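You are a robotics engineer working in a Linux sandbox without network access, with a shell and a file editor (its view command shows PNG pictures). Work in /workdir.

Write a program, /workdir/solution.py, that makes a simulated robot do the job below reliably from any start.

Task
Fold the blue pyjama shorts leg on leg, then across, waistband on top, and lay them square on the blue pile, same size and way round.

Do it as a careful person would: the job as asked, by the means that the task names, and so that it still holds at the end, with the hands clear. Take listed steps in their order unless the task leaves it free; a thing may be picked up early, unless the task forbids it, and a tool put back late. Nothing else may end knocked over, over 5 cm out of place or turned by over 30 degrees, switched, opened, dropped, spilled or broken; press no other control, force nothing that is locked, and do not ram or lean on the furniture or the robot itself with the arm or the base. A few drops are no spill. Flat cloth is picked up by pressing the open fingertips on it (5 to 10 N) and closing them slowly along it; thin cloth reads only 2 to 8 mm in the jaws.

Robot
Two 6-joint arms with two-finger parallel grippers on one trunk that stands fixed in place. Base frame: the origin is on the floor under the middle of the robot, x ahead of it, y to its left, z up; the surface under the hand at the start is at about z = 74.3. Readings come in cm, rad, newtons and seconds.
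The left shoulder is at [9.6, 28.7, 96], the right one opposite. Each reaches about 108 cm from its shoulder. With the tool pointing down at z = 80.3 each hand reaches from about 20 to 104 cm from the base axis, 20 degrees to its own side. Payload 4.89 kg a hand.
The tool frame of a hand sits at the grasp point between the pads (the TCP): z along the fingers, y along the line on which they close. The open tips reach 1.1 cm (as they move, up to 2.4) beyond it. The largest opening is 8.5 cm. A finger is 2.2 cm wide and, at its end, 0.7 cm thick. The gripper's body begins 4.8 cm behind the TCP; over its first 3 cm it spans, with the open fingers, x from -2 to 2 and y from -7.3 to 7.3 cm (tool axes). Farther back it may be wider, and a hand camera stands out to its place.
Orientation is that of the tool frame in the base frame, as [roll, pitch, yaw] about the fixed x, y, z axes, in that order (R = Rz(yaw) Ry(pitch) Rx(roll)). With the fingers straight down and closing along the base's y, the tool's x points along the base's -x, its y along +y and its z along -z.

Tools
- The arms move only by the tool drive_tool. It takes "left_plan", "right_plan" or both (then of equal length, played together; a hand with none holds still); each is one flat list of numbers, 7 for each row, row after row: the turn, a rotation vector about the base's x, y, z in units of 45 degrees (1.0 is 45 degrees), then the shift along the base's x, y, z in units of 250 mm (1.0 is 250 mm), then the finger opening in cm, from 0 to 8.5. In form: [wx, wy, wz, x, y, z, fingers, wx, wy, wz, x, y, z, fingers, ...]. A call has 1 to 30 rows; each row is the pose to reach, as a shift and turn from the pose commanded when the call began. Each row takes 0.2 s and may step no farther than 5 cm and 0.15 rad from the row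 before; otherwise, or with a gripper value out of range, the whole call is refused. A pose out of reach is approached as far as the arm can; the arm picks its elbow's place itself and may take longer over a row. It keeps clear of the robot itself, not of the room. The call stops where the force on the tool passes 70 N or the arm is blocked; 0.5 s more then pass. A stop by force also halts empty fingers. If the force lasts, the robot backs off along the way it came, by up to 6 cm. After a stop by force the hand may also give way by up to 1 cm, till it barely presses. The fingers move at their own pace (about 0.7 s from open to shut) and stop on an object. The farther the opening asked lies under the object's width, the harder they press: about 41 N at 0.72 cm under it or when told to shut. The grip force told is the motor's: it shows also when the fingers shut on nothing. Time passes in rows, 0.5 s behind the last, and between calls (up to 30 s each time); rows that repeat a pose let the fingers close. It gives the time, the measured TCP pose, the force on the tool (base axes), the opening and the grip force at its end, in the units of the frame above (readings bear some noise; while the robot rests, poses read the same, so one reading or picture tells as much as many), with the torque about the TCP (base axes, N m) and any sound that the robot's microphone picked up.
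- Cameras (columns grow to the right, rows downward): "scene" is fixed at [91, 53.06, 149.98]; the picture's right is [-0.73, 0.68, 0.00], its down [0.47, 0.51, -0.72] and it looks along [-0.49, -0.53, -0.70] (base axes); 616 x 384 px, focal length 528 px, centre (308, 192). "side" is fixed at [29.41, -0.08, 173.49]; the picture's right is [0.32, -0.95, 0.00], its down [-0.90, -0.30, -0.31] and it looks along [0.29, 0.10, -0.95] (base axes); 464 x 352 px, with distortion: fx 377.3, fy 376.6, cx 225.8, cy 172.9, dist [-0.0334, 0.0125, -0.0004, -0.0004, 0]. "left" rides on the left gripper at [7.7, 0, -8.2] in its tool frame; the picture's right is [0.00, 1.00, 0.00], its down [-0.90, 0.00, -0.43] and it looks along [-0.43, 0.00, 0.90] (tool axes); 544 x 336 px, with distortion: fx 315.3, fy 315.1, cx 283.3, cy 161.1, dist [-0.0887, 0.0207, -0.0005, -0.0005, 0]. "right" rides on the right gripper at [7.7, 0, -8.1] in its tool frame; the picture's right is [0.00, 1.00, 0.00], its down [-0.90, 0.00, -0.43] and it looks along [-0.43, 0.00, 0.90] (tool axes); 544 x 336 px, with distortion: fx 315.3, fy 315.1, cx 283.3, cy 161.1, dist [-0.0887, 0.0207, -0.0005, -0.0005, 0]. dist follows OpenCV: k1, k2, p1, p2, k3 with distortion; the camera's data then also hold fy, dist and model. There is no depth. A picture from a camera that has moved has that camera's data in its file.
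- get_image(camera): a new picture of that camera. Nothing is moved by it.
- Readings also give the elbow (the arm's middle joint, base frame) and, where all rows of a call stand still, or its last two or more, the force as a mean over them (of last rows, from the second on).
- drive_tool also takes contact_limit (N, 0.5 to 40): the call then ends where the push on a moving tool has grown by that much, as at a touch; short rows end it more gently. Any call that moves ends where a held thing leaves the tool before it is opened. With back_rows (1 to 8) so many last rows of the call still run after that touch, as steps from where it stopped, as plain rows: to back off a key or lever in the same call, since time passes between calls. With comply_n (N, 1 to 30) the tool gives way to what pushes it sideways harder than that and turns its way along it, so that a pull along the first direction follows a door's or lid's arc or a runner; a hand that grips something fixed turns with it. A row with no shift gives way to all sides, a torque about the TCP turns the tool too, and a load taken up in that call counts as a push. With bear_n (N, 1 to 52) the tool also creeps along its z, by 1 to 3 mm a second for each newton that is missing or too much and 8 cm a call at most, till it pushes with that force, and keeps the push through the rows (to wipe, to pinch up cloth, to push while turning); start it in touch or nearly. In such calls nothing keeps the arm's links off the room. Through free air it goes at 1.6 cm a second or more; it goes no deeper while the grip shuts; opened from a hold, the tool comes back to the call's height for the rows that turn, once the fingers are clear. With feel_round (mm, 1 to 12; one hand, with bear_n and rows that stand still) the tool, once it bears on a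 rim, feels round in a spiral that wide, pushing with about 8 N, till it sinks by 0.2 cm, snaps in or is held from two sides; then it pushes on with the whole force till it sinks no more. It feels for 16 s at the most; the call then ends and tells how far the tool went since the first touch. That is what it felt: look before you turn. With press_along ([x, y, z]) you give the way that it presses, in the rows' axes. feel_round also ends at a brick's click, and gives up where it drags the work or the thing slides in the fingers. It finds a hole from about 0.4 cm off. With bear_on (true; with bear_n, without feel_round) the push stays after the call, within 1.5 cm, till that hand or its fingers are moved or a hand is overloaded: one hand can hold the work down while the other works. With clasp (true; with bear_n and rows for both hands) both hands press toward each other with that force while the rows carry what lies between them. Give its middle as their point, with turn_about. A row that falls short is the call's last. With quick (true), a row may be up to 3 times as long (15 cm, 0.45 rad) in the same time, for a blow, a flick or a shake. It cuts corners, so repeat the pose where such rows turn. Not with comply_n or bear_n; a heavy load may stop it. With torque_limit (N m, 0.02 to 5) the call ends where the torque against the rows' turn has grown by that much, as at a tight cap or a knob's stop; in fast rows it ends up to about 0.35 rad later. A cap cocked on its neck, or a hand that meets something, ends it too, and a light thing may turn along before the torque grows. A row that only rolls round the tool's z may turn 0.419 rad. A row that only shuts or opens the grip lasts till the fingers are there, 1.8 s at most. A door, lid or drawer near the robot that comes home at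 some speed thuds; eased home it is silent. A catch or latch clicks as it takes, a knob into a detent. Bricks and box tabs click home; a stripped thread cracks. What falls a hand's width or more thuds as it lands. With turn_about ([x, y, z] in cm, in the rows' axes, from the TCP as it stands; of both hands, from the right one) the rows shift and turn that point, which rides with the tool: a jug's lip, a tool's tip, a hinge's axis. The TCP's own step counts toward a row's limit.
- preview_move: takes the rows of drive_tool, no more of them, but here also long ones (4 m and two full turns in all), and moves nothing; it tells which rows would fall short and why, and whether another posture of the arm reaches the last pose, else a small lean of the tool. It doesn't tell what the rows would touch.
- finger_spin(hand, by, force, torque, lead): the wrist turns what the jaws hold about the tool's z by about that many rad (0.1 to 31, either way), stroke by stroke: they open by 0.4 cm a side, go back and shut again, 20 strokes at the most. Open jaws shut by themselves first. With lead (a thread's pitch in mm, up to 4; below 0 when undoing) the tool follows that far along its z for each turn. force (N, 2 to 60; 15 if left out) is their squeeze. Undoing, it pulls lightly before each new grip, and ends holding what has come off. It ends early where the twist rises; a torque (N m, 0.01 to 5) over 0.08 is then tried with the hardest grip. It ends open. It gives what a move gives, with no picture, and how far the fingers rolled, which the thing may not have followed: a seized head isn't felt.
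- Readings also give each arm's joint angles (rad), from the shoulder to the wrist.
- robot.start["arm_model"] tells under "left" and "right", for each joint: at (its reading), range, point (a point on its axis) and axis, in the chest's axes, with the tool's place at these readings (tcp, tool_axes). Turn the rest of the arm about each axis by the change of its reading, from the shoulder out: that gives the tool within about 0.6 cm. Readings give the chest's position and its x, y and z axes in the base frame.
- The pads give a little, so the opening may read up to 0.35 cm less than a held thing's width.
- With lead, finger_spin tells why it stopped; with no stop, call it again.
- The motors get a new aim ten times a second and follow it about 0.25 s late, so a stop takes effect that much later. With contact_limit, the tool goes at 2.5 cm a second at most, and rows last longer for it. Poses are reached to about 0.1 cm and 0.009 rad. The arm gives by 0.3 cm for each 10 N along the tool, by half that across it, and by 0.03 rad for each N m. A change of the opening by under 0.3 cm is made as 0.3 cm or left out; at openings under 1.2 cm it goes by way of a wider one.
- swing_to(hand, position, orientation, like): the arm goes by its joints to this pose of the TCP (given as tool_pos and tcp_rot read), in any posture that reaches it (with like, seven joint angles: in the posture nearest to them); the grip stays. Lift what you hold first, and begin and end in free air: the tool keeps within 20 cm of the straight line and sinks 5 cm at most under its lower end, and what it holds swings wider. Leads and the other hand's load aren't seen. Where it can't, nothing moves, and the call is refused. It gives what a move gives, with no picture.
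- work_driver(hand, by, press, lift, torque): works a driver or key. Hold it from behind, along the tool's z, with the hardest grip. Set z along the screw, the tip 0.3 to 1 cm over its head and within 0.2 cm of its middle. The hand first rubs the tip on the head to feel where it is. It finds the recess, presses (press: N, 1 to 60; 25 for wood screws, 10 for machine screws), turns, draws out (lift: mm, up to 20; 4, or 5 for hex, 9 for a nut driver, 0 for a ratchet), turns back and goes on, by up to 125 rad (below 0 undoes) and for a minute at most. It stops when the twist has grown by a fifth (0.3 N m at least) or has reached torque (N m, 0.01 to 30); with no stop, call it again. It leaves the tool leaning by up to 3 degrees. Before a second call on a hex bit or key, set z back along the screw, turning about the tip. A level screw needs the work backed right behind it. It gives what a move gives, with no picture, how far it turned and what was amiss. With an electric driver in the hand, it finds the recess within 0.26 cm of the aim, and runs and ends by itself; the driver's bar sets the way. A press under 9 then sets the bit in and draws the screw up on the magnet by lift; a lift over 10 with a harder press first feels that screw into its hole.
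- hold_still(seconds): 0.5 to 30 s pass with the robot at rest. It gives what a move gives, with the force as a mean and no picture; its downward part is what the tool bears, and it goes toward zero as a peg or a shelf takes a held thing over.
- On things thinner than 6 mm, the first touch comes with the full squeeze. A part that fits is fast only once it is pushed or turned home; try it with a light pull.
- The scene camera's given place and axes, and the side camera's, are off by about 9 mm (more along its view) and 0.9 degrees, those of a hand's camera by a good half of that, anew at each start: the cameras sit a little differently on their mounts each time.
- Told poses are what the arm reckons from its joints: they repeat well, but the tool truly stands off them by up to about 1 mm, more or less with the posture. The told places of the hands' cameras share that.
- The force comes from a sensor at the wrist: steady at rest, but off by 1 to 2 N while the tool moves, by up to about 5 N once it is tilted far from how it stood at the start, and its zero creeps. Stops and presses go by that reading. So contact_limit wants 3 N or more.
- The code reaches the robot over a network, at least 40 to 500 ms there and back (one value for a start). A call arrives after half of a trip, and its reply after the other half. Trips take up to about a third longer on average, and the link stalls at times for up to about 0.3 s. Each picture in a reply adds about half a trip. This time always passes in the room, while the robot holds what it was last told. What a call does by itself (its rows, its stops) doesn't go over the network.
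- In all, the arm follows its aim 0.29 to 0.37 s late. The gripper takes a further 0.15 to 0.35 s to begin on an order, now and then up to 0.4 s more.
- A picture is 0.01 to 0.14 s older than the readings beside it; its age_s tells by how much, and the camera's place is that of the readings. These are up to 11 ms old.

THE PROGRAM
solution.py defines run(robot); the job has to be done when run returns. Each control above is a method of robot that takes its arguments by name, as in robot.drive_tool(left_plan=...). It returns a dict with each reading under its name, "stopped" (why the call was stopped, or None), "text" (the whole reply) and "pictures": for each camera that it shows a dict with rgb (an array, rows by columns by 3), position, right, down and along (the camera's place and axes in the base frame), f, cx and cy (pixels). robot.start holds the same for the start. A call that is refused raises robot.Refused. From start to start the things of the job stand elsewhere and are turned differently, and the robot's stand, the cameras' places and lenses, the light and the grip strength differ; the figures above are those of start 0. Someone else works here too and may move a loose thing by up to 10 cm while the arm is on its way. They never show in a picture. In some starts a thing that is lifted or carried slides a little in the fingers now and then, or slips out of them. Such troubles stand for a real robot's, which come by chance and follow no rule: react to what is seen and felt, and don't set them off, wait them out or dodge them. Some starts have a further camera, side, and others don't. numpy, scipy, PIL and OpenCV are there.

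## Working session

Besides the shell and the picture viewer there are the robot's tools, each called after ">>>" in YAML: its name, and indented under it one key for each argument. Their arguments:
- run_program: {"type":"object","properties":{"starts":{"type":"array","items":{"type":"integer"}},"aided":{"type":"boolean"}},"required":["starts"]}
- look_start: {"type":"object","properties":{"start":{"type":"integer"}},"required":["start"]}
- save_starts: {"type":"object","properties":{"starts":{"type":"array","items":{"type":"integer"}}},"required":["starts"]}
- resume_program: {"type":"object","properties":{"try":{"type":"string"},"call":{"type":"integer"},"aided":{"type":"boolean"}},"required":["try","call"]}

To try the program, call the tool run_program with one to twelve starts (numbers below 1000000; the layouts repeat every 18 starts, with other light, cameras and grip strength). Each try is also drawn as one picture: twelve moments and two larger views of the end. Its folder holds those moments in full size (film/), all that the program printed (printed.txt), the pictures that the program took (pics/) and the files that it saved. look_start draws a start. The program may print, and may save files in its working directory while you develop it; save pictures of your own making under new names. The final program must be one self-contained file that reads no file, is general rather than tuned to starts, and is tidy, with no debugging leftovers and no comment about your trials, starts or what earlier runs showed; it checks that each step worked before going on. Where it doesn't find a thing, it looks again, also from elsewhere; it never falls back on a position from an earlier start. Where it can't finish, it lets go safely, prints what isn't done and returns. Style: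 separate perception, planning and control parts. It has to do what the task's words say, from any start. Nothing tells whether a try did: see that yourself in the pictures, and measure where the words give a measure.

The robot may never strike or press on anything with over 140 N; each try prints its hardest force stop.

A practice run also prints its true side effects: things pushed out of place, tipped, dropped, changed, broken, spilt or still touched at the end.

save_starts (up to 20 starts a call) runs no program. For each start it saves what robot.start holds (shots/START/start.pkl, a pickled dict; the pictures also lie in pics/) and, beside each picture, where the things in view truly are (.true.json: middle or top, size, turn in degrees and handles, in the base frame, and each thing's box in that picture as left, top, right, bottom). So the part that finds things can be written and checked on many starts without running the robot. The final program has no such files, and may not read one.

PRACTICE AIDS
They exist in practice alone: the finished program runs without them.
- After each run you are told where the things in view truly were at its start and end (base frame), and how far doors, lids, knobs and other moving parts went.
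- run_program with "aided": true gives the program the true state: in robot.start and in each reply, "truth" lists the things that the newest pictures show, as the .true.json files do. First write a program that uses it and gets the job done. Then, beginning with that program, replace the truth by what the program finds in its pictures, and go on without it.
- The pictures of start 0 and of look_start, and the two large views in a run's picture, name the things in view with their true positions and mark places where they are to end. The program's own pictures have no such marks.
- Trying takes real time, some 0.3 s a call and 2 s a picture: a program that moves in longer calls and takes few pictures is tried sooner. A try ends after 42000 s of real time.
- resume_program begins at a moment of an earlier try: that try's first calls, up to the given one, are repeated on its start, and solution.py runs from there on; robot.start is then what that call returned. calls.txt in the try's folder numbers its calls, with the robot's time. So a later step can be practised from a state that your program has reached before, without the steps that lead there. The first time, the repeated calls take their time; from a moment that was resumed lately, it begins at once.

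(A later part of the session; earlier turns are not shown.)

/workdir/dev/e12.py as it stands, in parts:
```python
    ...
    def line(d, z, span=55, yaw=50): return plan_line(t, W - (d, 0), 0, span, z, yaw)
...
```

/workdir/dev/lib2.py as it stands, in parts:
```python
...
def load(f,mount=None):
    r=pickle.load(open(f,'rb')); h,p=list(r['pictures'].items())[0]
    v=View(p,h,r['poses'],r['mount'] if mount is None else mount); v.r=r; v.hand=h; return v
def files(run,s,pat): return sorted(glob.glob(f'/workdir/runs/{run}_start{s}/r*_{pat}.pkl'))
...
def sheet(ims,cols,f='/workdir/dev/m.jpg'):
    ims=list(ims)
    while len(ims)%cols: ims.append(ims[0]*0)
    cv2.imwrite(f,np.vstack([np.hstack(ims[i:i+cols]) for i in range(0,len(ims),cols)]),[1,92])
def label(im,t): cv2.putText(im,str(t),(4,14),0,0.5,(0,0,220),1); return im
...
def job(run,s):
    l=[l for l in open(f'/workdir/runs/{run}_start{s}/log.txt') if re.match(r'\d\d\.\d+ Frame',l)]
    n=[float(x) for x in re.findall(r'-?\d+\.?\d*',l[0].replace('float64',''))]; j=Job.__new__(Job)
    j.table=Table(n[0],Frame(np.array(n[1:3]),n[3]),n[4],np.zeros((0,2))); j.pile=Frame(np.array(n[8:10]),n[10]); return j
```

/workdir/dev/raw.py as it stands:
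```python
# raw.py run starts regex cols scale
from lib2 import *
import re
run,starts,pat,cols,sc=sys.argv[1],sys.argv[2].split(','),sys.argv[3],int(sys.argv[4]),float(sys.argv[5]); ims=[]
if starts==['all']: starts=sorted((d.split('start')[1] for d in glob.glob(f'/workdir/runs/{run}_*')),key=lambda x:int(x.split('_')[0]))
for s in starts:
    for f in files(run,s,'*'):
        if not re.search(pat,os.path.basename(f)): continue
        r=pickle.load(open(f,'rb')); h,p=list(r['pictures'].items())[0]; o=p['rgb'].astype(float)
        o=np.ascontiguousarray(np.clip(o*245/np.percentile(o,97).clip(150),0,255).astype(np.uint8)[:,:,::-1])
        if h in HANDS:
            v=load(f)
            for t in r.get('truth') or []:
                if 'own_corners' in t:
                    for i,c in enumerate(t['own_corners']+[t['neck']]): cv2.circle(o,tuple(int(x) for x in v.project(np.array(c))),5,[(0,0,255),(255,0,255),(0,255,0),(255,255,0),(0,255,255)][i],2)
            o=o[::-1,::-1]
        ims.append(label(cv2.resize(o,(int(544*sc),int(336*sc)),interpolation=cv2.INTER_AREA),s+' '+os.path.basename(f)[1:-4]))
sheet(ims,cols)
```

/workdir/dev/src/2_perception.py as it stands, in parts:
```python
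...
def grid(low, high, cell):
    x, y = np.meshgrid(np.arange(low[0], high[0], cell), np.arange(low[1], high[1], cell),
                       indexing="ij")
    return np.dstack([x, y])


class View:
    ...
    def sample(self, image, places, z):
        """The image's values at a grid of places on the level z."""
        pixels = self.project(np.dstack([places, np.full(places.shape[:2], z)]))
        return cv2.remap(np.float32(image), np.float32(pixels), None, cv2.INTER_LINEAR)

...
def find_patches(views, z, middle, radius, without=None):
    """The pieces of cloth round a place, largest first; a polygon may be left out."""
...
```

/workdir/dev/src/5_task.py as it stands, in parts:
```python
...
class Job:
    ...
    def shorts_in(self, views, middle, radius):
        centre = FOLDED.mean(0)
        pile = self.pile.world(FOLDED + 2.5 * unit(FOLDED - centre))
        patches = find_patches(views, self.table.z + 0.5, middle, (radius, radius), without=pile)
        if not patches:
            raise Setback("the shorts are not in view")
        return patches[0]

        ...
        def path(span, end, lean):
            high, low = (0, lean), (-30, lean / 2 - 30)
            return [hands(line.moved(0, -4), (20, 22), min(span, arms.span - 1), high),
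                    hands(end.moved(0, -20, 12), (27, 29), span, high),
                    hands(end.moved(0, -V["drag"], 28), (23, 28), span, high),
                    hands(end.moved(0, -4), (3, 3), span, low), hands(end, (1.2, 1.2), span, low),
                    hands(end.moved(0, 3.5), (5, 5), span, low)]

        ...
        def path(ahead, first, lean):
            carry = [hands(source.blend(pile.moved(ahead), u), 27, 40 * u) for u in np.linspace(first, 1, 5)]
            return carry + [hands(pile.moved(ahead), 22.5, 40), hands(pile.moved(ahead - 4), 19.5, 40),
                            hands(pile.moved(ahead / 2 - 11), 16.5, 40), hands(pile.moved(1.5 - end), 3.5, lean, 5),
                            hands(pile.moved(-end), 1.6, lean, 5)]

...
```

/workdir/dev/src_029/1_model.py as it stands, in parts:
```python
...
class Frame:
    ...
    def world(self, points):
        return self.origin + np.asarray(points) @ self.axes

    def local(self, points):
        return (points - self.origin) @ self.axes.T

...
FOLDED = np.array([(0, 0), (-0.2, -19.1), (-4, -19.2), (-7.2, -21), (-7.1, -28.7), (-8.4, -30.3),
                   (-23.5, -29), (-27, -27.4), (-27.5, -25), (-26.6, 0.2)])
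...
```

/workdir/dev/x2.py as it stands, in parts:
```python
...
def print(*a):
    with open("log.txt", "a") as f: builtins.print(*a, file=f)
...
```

View /workdir/dev/m.jpg

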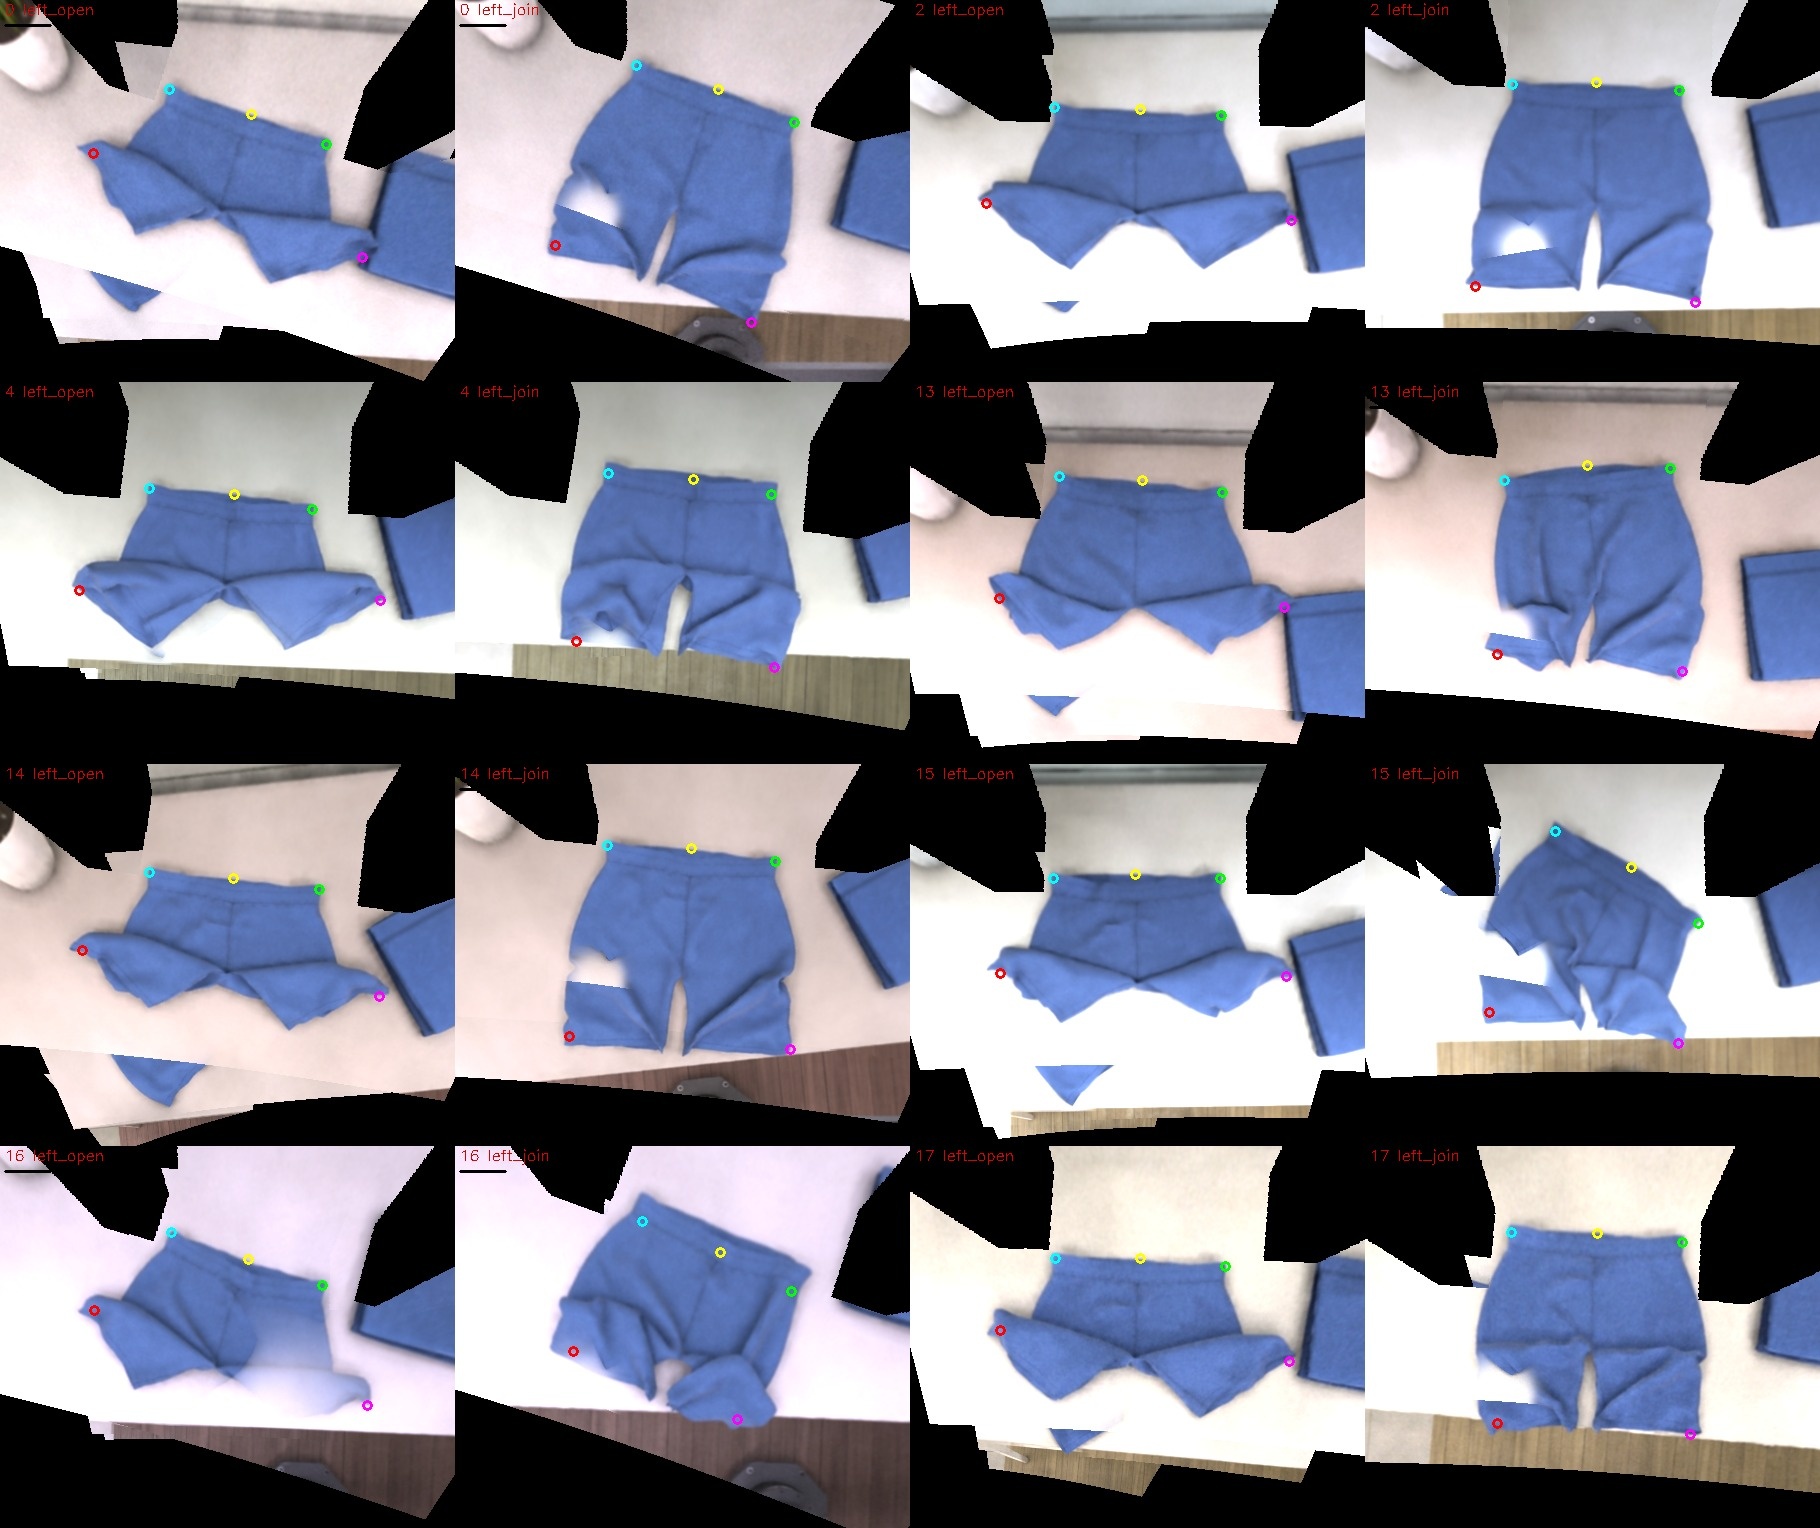

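```bash
cd /workdir/dev
python raw.py 030 4,13,14,16,17 'halve|right_end' 6 0.6
```

```text
(no output)
```

View /workdir/dev/m.jpg

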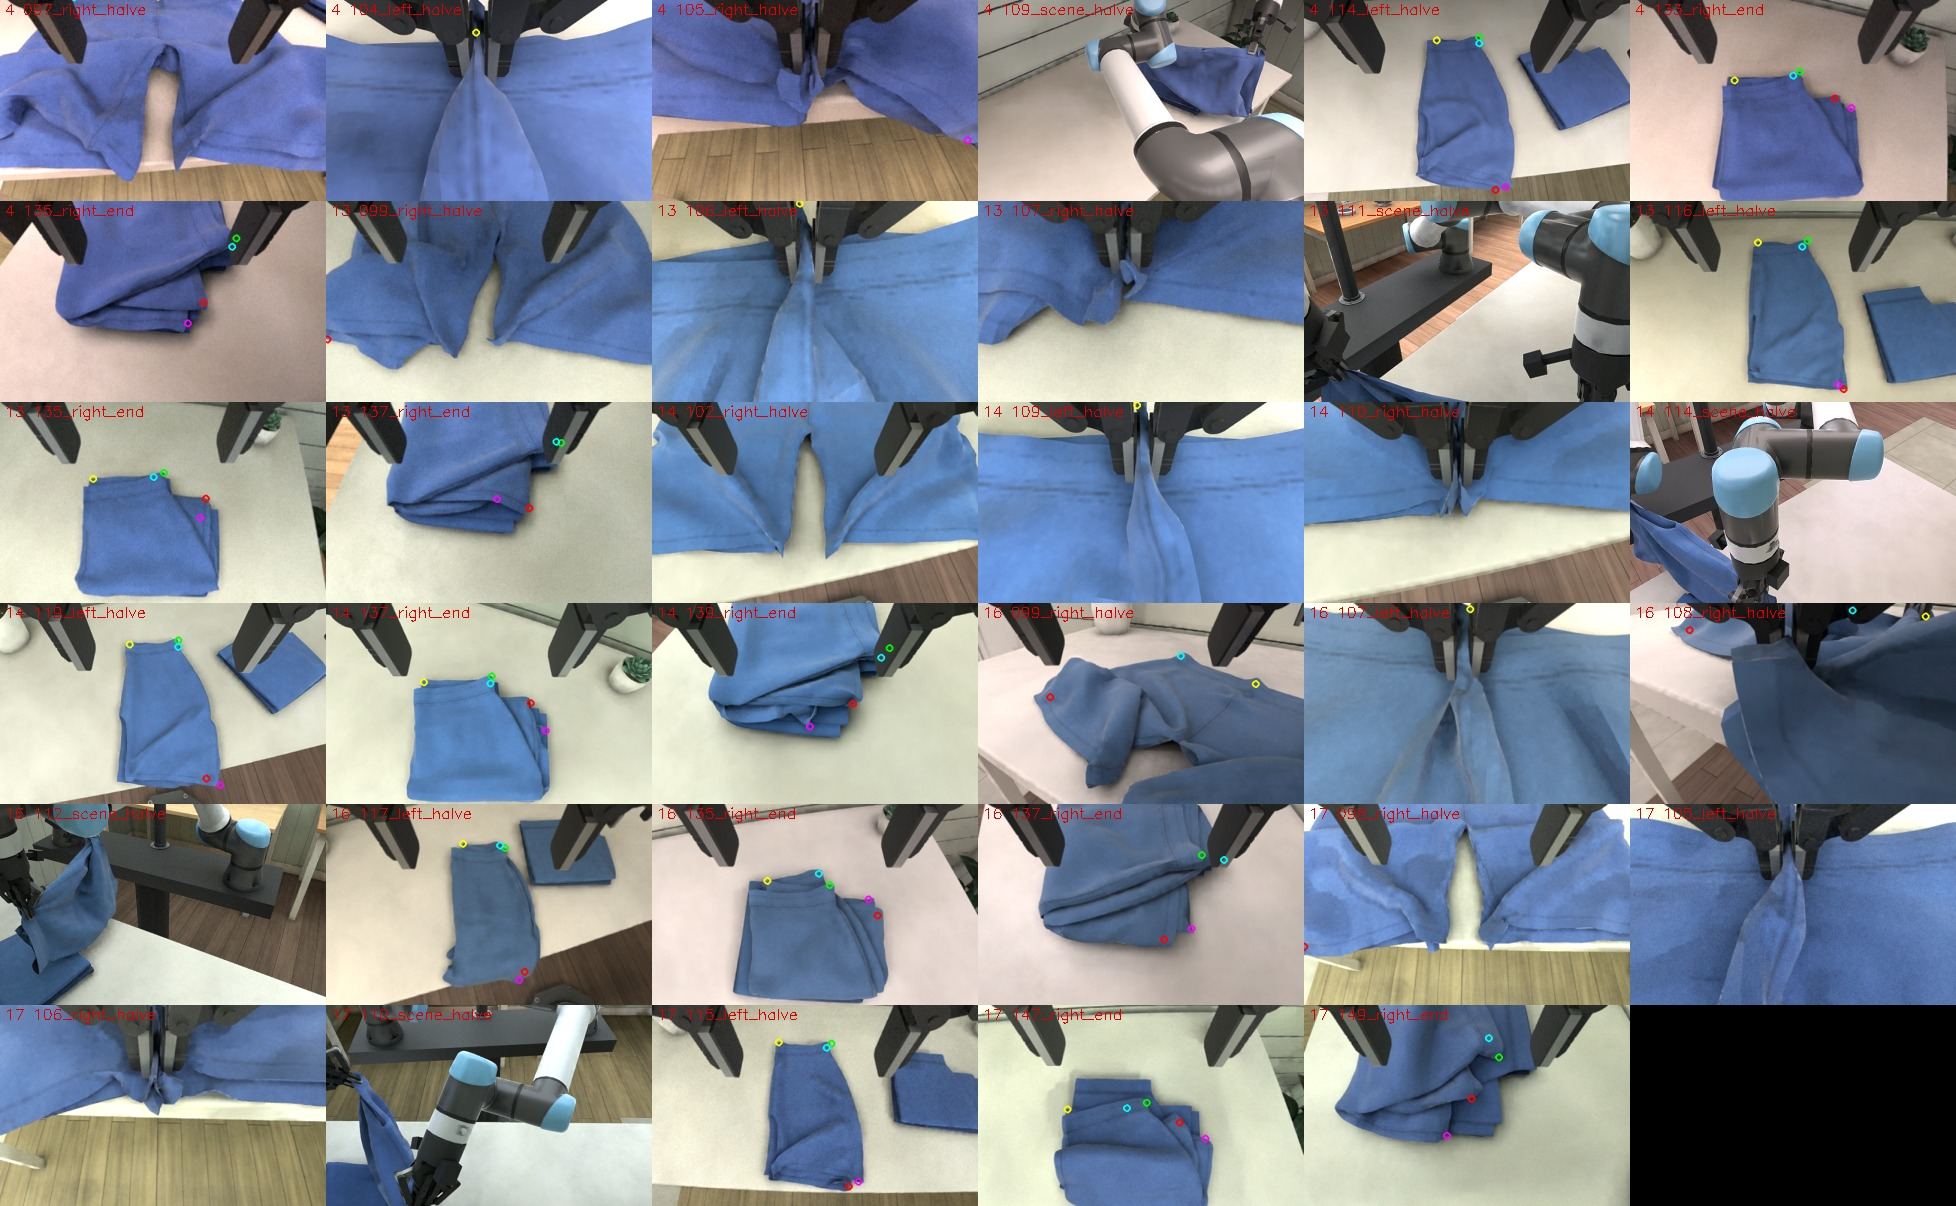

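```bash
cd /workdir/dev && cat > fin.py <<'E'
# fin.py run starts : halved (last left_halve) and end views in the pile's frame, with pile outline
from lib2 import *
run,starts=sys.argv[1],sys.argv[2].split(','); cols=int(sys.argv[3]) if sys.argv[3:] else 4
if starts==['all']: starts=sorted((d.split('start')[1] for d in glob.glob(f'/workdir/runs/{run}_*')),key=lambda x:int(x.split('_')[0]))
ims=[]; cell=0.1
for s in starts:
    F=files(run,s,'right_end')
    if not F: continue
    j=job(run,s); v=load(F[0]); L=grid((-35,-38),(7,7),cell); P=j.pile.world(L); z=j.table.z+4.6
    im=v.sample(v.rgb,P,z); im=im/np.median(v.rgb[v.cloth>0],0)*(.35,.45,.7); o=np.ascontiguousarray(np.clip(im*255,0,255).astype(np.uint8)[::-1,::-1,::-1])
    px=lambda q:np.int32(((7,7)-np.array(q))/cell)[...,::-1]
    cv2.polylines(o,[px(FOLDED)],True,(0,0,255),1)
    for t in v.r.get('truth') or []:
        if 'own_corners' in t:
            for i,q in enumerate(t['own_corners']+[t['neck']]): cv2.circle(o,tuple(int(x) for x in px(j.pile.local(np.array(q[:2])))),4,[(0,0,255),(255,0,255),(0,255,0),(255,255,0),(0,255,255)][i],2)
            print(s,{k:np.round(x,1).tolist() for k,x in t.items() if k in('size','top_z')},round(t['top_z']-j.table.z,1), j.pile.local(np.array(t['corners'])[:,:2]).round(1).tolist())
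    p=find_patches([v],z,j.pile.world((-13,-15)),(30,30))[0]; l=j.pile.local(p.edge); print(s,l.min(0),l.max(0),np.ptp(l,axis=0))
    ims.append(label(o,s))
sheet(ims,cols)
E
python fin.py 030 all 3
```

```text
4 {'top_z': 82.1} 7.9 [[-25.7, -30.2], [-6.1, -27.7], [-1.8, -0.3], [-27.9, -2.5]]
4 [-27.82 -30.49] [-0.11  0.28] [27.71 30.78]
13 {'top_z': 80.1} 6.6 [[-26.6, -27.9], [-6.9, -28.3], [-1.3, 1.2], [-27.0, -0.9]]
13 [-27.84 -29.48] [0.16 1.88] [28.   31.36]
14 {'top_z': 80.8} 6.6 [[-26.0, -28.4], [-5.5, -26.0], [-0.4, -0.2], [-27.2, -0.5]]
14 [-27.78 -29.69] [0.34 1.43] [28.13 31.12]
16 {'top_z': 80.9} 7.2 [[-5.2, -30.6], [-1.3, -3.7], [-26.4, -4.3], [-25.9, -29.8]]
16 [-27.53 -31.8 ] [ 2.08 -0.35] [29.61 31.45]
17 {'top_z': 84.3} 10.0 [[-16.5, -32.1], [-9.6, 0.6], [-28.4, -1.9], [-32.0, -27.4]]
17 [-28.78 -31.72] [-1.18  1.78] [27.6  33.51]
```

View /workdir/dev/m.jpg

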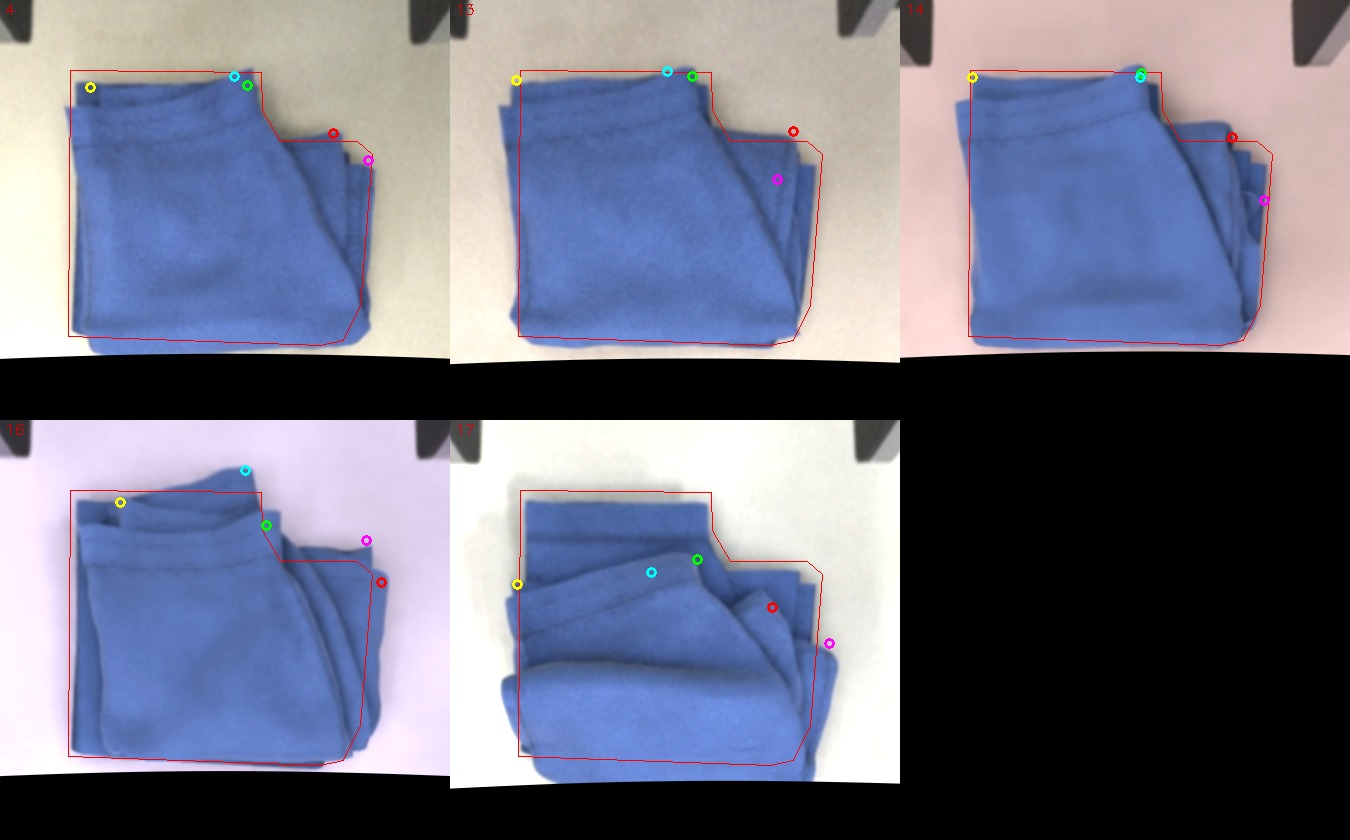

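```bash
cd /workdir/dev && cat > last.py <<'E'
# last.py run:starts[;run:starts] pattern cols cell (rx,ry) [index] : ortho of one picture
from lib2 import *
pat,cols,cell,R=sys.argv[2],int(sys.argv[3]),float(sys.argv[4]),np.array(eval(sys.argv[5])); idx=eval(sys.argv[6]) if sys.argv[6:] else [-1]; ims=[]
for part in sys.argv[1].split(';'):
  run,starts=part.split(':'); starts=starts.split(',')
  if starts==['all']: starts=sorted((d.split('start')[1] for d in glob.glob(f'/workdir/runs/{run}_*')),key=lambda x:int(x.split('_')[0]))
  for s in starts:
    F=[f for f in files(run,s,'*') if re.search(pat,os.path.basename(f)) and 'scene' not in f]
    for f in (F if idx=='all' else [F[i] for i in idx if -len(F)<=i<len(F)]):
        v=load(f); T=[t for t in v.r.get('truth') or [] if 'own_corners' in t]; j=job(run,s); z=j.table.z+.6
        try: c=j.shorts_in([v],v.eye[:2],70).middle
        except Setback: continue
        P=grid(c-R,c+R-1e-6,cell); im=v.sample(v.rgb,P,z); im=im/np.median(v.rgb[v.cloth>0],0)*(.35,.45,.7)
        o=np.ascontiguousarray(np.clip(im*255,0,255).astype(np.uint8)[::-1,::-1,::-1])
        for t in T:
            for i,q in enumerate(t['own_corners']+[t['neck']]): cv2.circle(o,tuple(int(x) for x in ((c+R-q[:2])/cell)[::-1]),4,[(0,0,255),(255,0,255),(0,255,0),(255,255,0),(0,255,255)][i],2)
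        cv2.line(o,(5,25),(5+int(10/cell),25),(0,0,0),2); ims.append(label(o,run+':'+s+' '+os.path.basename(f)[1:-4]))
sheet(ims,cols)
E
python last.py '030:4,13,14,17;029:4,12,6,17' left_halve 4 0.12 '(30,25)'; grep -E '^(9[7-9]|10[0-9]) ' ../runs/030_start2/log.txt | cut -c1-220; grep -E '^(5[3-9]) ' ../runs/030_start1/log.txt | cut -c1-260
```

```text
98 t=213 halve:halve/move n=13 | l [68.82 10.54 86.79] F[-0.4 -0.3  0.4] w8.52 g0.0 | r [32.67 12.17 86.73] F[ 0.2 -0.1 -0.6] w8.52 g0.2 
100 t=215 halve:halve/pinch/press/move n=3 | l [68.83 10.46 76.83] F[-0.1 -0.3  0.8] w8.52 g0.1 | r [32.79 12.21 76.83] F[ 0.2 -0.1  0.3] w8.52 g0.0 
101 t=217 halve:halve/pinch/press/move n=3 | l [68.86 10.56 74.78] F[-0.1 -0.1  1.6] w8.52 g0.1 | r [32.73 12.24 74.9 ] F[ 0.  -0.6  4.2] w8.52 g0.0 
102 t=218 halve:halve/pinch/press/move n=1 | l [68.82 10.56 74.67] F[-0.4  0.4  7.2] w8.57 g0.4 | r [32.76 12.25 74.83] F[-0.7 -0.9  7.8] w8.57 g0.9 
103 t=220 halve:halve/pinch/press/move n=1 | l [68.83 10.54 74.64] F[-2.2  0.7 11.8] w8.57 g1.2 | r [32.76 12.25 74.79] F[-1.1 -2.2 11.2] w8.57 g1.7 
104 t=222 halve:halve/pinch n=6 | l [68.82 10.52 76.04] F[0.3 0.2 5. ] w1.51 g0.5 | r [32.78 12.24 76.21] F[ 0.3 -0.7  4.6] w1.51 g1.9 
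105 t=228 halve:halve/pinch n=1 | l [68.85 10.51 76.05] F[-0.8 -1.6  6.9] w0.43 g72.7 | r [32.77 12.29 76.16] F[0.8 0.8 4.4] w0.0 g0.4 
106 t=230 halve:halve/pinch/move n=1 | r [32.73 12.26 79.94] F[ 0.3  0.4 -1. ] w0.0 g0.0 STOP stopped in row 1 (right hand): the held thing left the tool; the comma
53 t=99 lowest:take_lowest/take/pinch n=6 | r [55.53 16.01 77.12] F[ 0.1 -0.2  4.2] w1.57 g0.4 
54 t=101 lowest:take_lowest/take/pinch n=1 | r [55.54 15.96 77.11] F[ 0.1 -0.3  4.3] w0.19 g90.5 
55 t=105 open:lay_open/hold_wide/move n=16 | l [ 44.47  44.52 113.43] F[0.1 0.2 0.2] w0.0 g44.1 | r [ 44.37   8.54 106.96] F[ 0.4  0.4 -0.6] w0.19 g91.0 STOP stopped in row 10 (left hand): the held thing left the tool; the comma
```

View /workdir/dev/m.jpg

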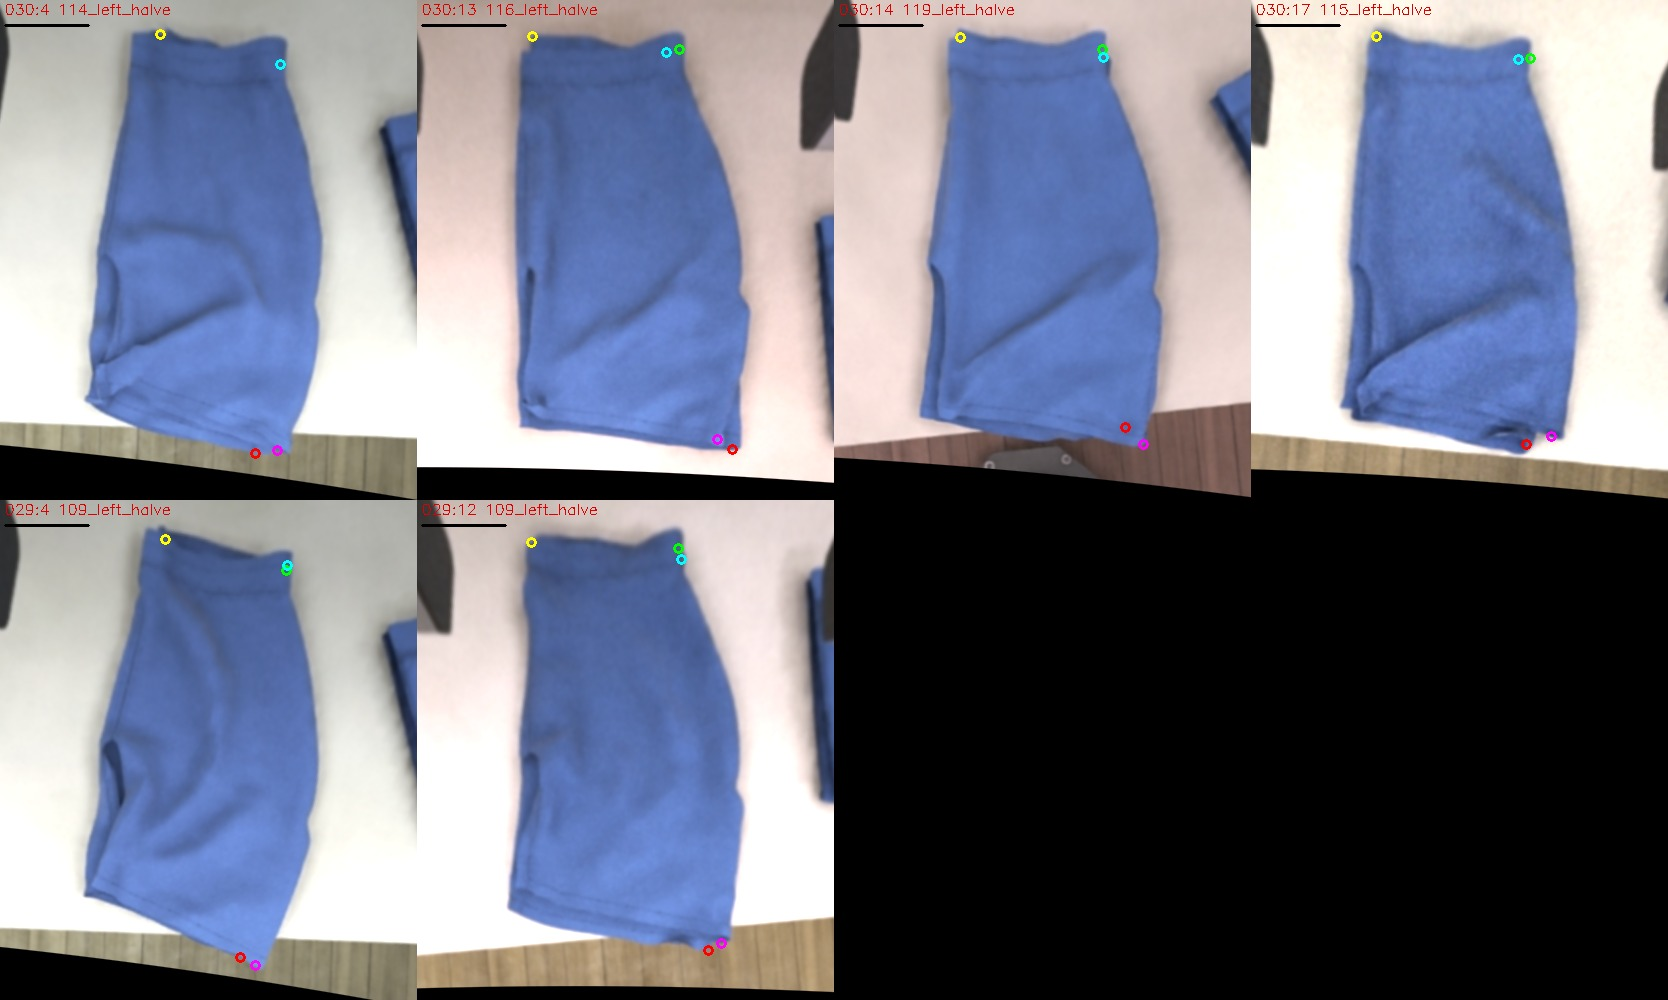

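```bash
cd /workdir/dev && python raw.py 030 2,7 '099_right_halve|_lowest|_open' 5 0.7; ls ../runs/030_start2/film; grep -E 'span|tighten' ../runs/030_start7/log.txt | cut -c1-230
```

```text
00_0s.png
01_21s.png
02_36s.png
03_60s.png
04_71s.png
05_95s.png
06_106s.png
07_130s.png
08_147s.png
09_178s.png
10_198s.png
11_230s.png
56 t=103 open:lay_open/hold_wide/tighten/tighten/feel n=30 | l [ 42.2   41.48 125.06] F[ 0.1 -1.9 -1.5] w0.33 g67.6 | r [ 38.21   0.67 124.86] F[-0.3  1.1 -1.4] w0.22 g67.7 STOP stopped in row 6 (right hand): the force on the tool
57 t=104 open:lay_open/hold_wide/tighten/tighten/move n=1 | l [ 42.14  41.03 124.98] F[-0.3 -1.2 -1.9] w0.33 g67.7 | r [ 38.29   1.25 124.88] F[ 0.2  0.2 -0.8] w0.22 g67.8 
span 39.97123674570879
73 t=142 open:lay_open/hold_wide/tighten/tighten/feel n=22 | l [ 42.94  49.21 124.79] F[-0.1 -0.9 -0.8] w0.3 g23.1 | r [ 37.55  -7.1  124.96] F[-0.1  0.4 -2.1] w0.22 g68.1 STOP stopped in row 13 (right hand): the force on the tool
74 t=143 open:lay_open/hold_wide/tighten/tighten/move n=1 | l [ 42.85  48.77 124.83] F[ 0.2 -0.9 -1.4] w0.3 g23.0 | r [ 37.6   -6.59 125.09] F[-0.2  0.7 -1.4] w0.22 g68.0 
span 55.592293134986775
90 t=178 open:lay_open/hold_wide/tighten/tighten/feel n=30 | l [ 42.56  45.44 124.98] F[-0.4 -2.7 -1. ] w0.33 g25.0 | r [ 37.74  -3.24 124.83] F[-0.3  2.4 -1.9] w0.22 g67.7 STOP stopped in row 18 (right hand): the force on the too
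91 t=179 open:lay_open/hold_wide/tighten/tighten/move n=1 | l [ 42.48  44.98 125.01] F[-0.1 -1.5 -0.5] w0.33 g24.3 | r [ 37.84  -2.75 124.81] F[-0.3  0.3 -3.1] w0.22 g68.2 
span 47.95735565302439
107 t=215 open:lay_open/hold_wide/tighten/tighten/feel n=30 | l [ 42.58  46.51 124.76] F[ 0.  -2.5 -0.6] w0.33 g67.5 | r [ 37.82  -4.4  124.97] F[-0.3  2.2 -1.3] w0.22 g67.8 STOP stopped in row 17 (left hand): the force on the too
108 t=216 open:lay_open/hold_wide/tighten/tighten/move n=1 | l [ 42.54  46.05 124.78] F[ 0.2 -2.3 -0.8] w0.33 g67.2 | r [ 37.84  -3.83 125.03] F[ 0.   1.3 -2.2] w0.22 g67.7 
span 50.08666351578765
124 t=256 open:lay_open/hold_wide/tighten/tighten/feel n=29 | l [ 42.9   49.04 125.02] F[-0.4 -2.4 -1.2] w0.33 g68.2 | r [ 37.48  -6.84 124.87] F[-0.2  1.  -1.4] w0.41 g8.5 STOP stopped in row 19 (right hand): the force on the too
125 t=257 open:lay_open/hold_wide/tighten/tighten/move n=1 | l [ 42.85  48.58 125.09] F[ 0.1 -1.9 -1.5] w0.33 g67.3 | r [ 37.45  -6.31 124.89] F[ 0.5  1.8 -1.7] w0.41 g7.7 
span 55.15651277619445
```

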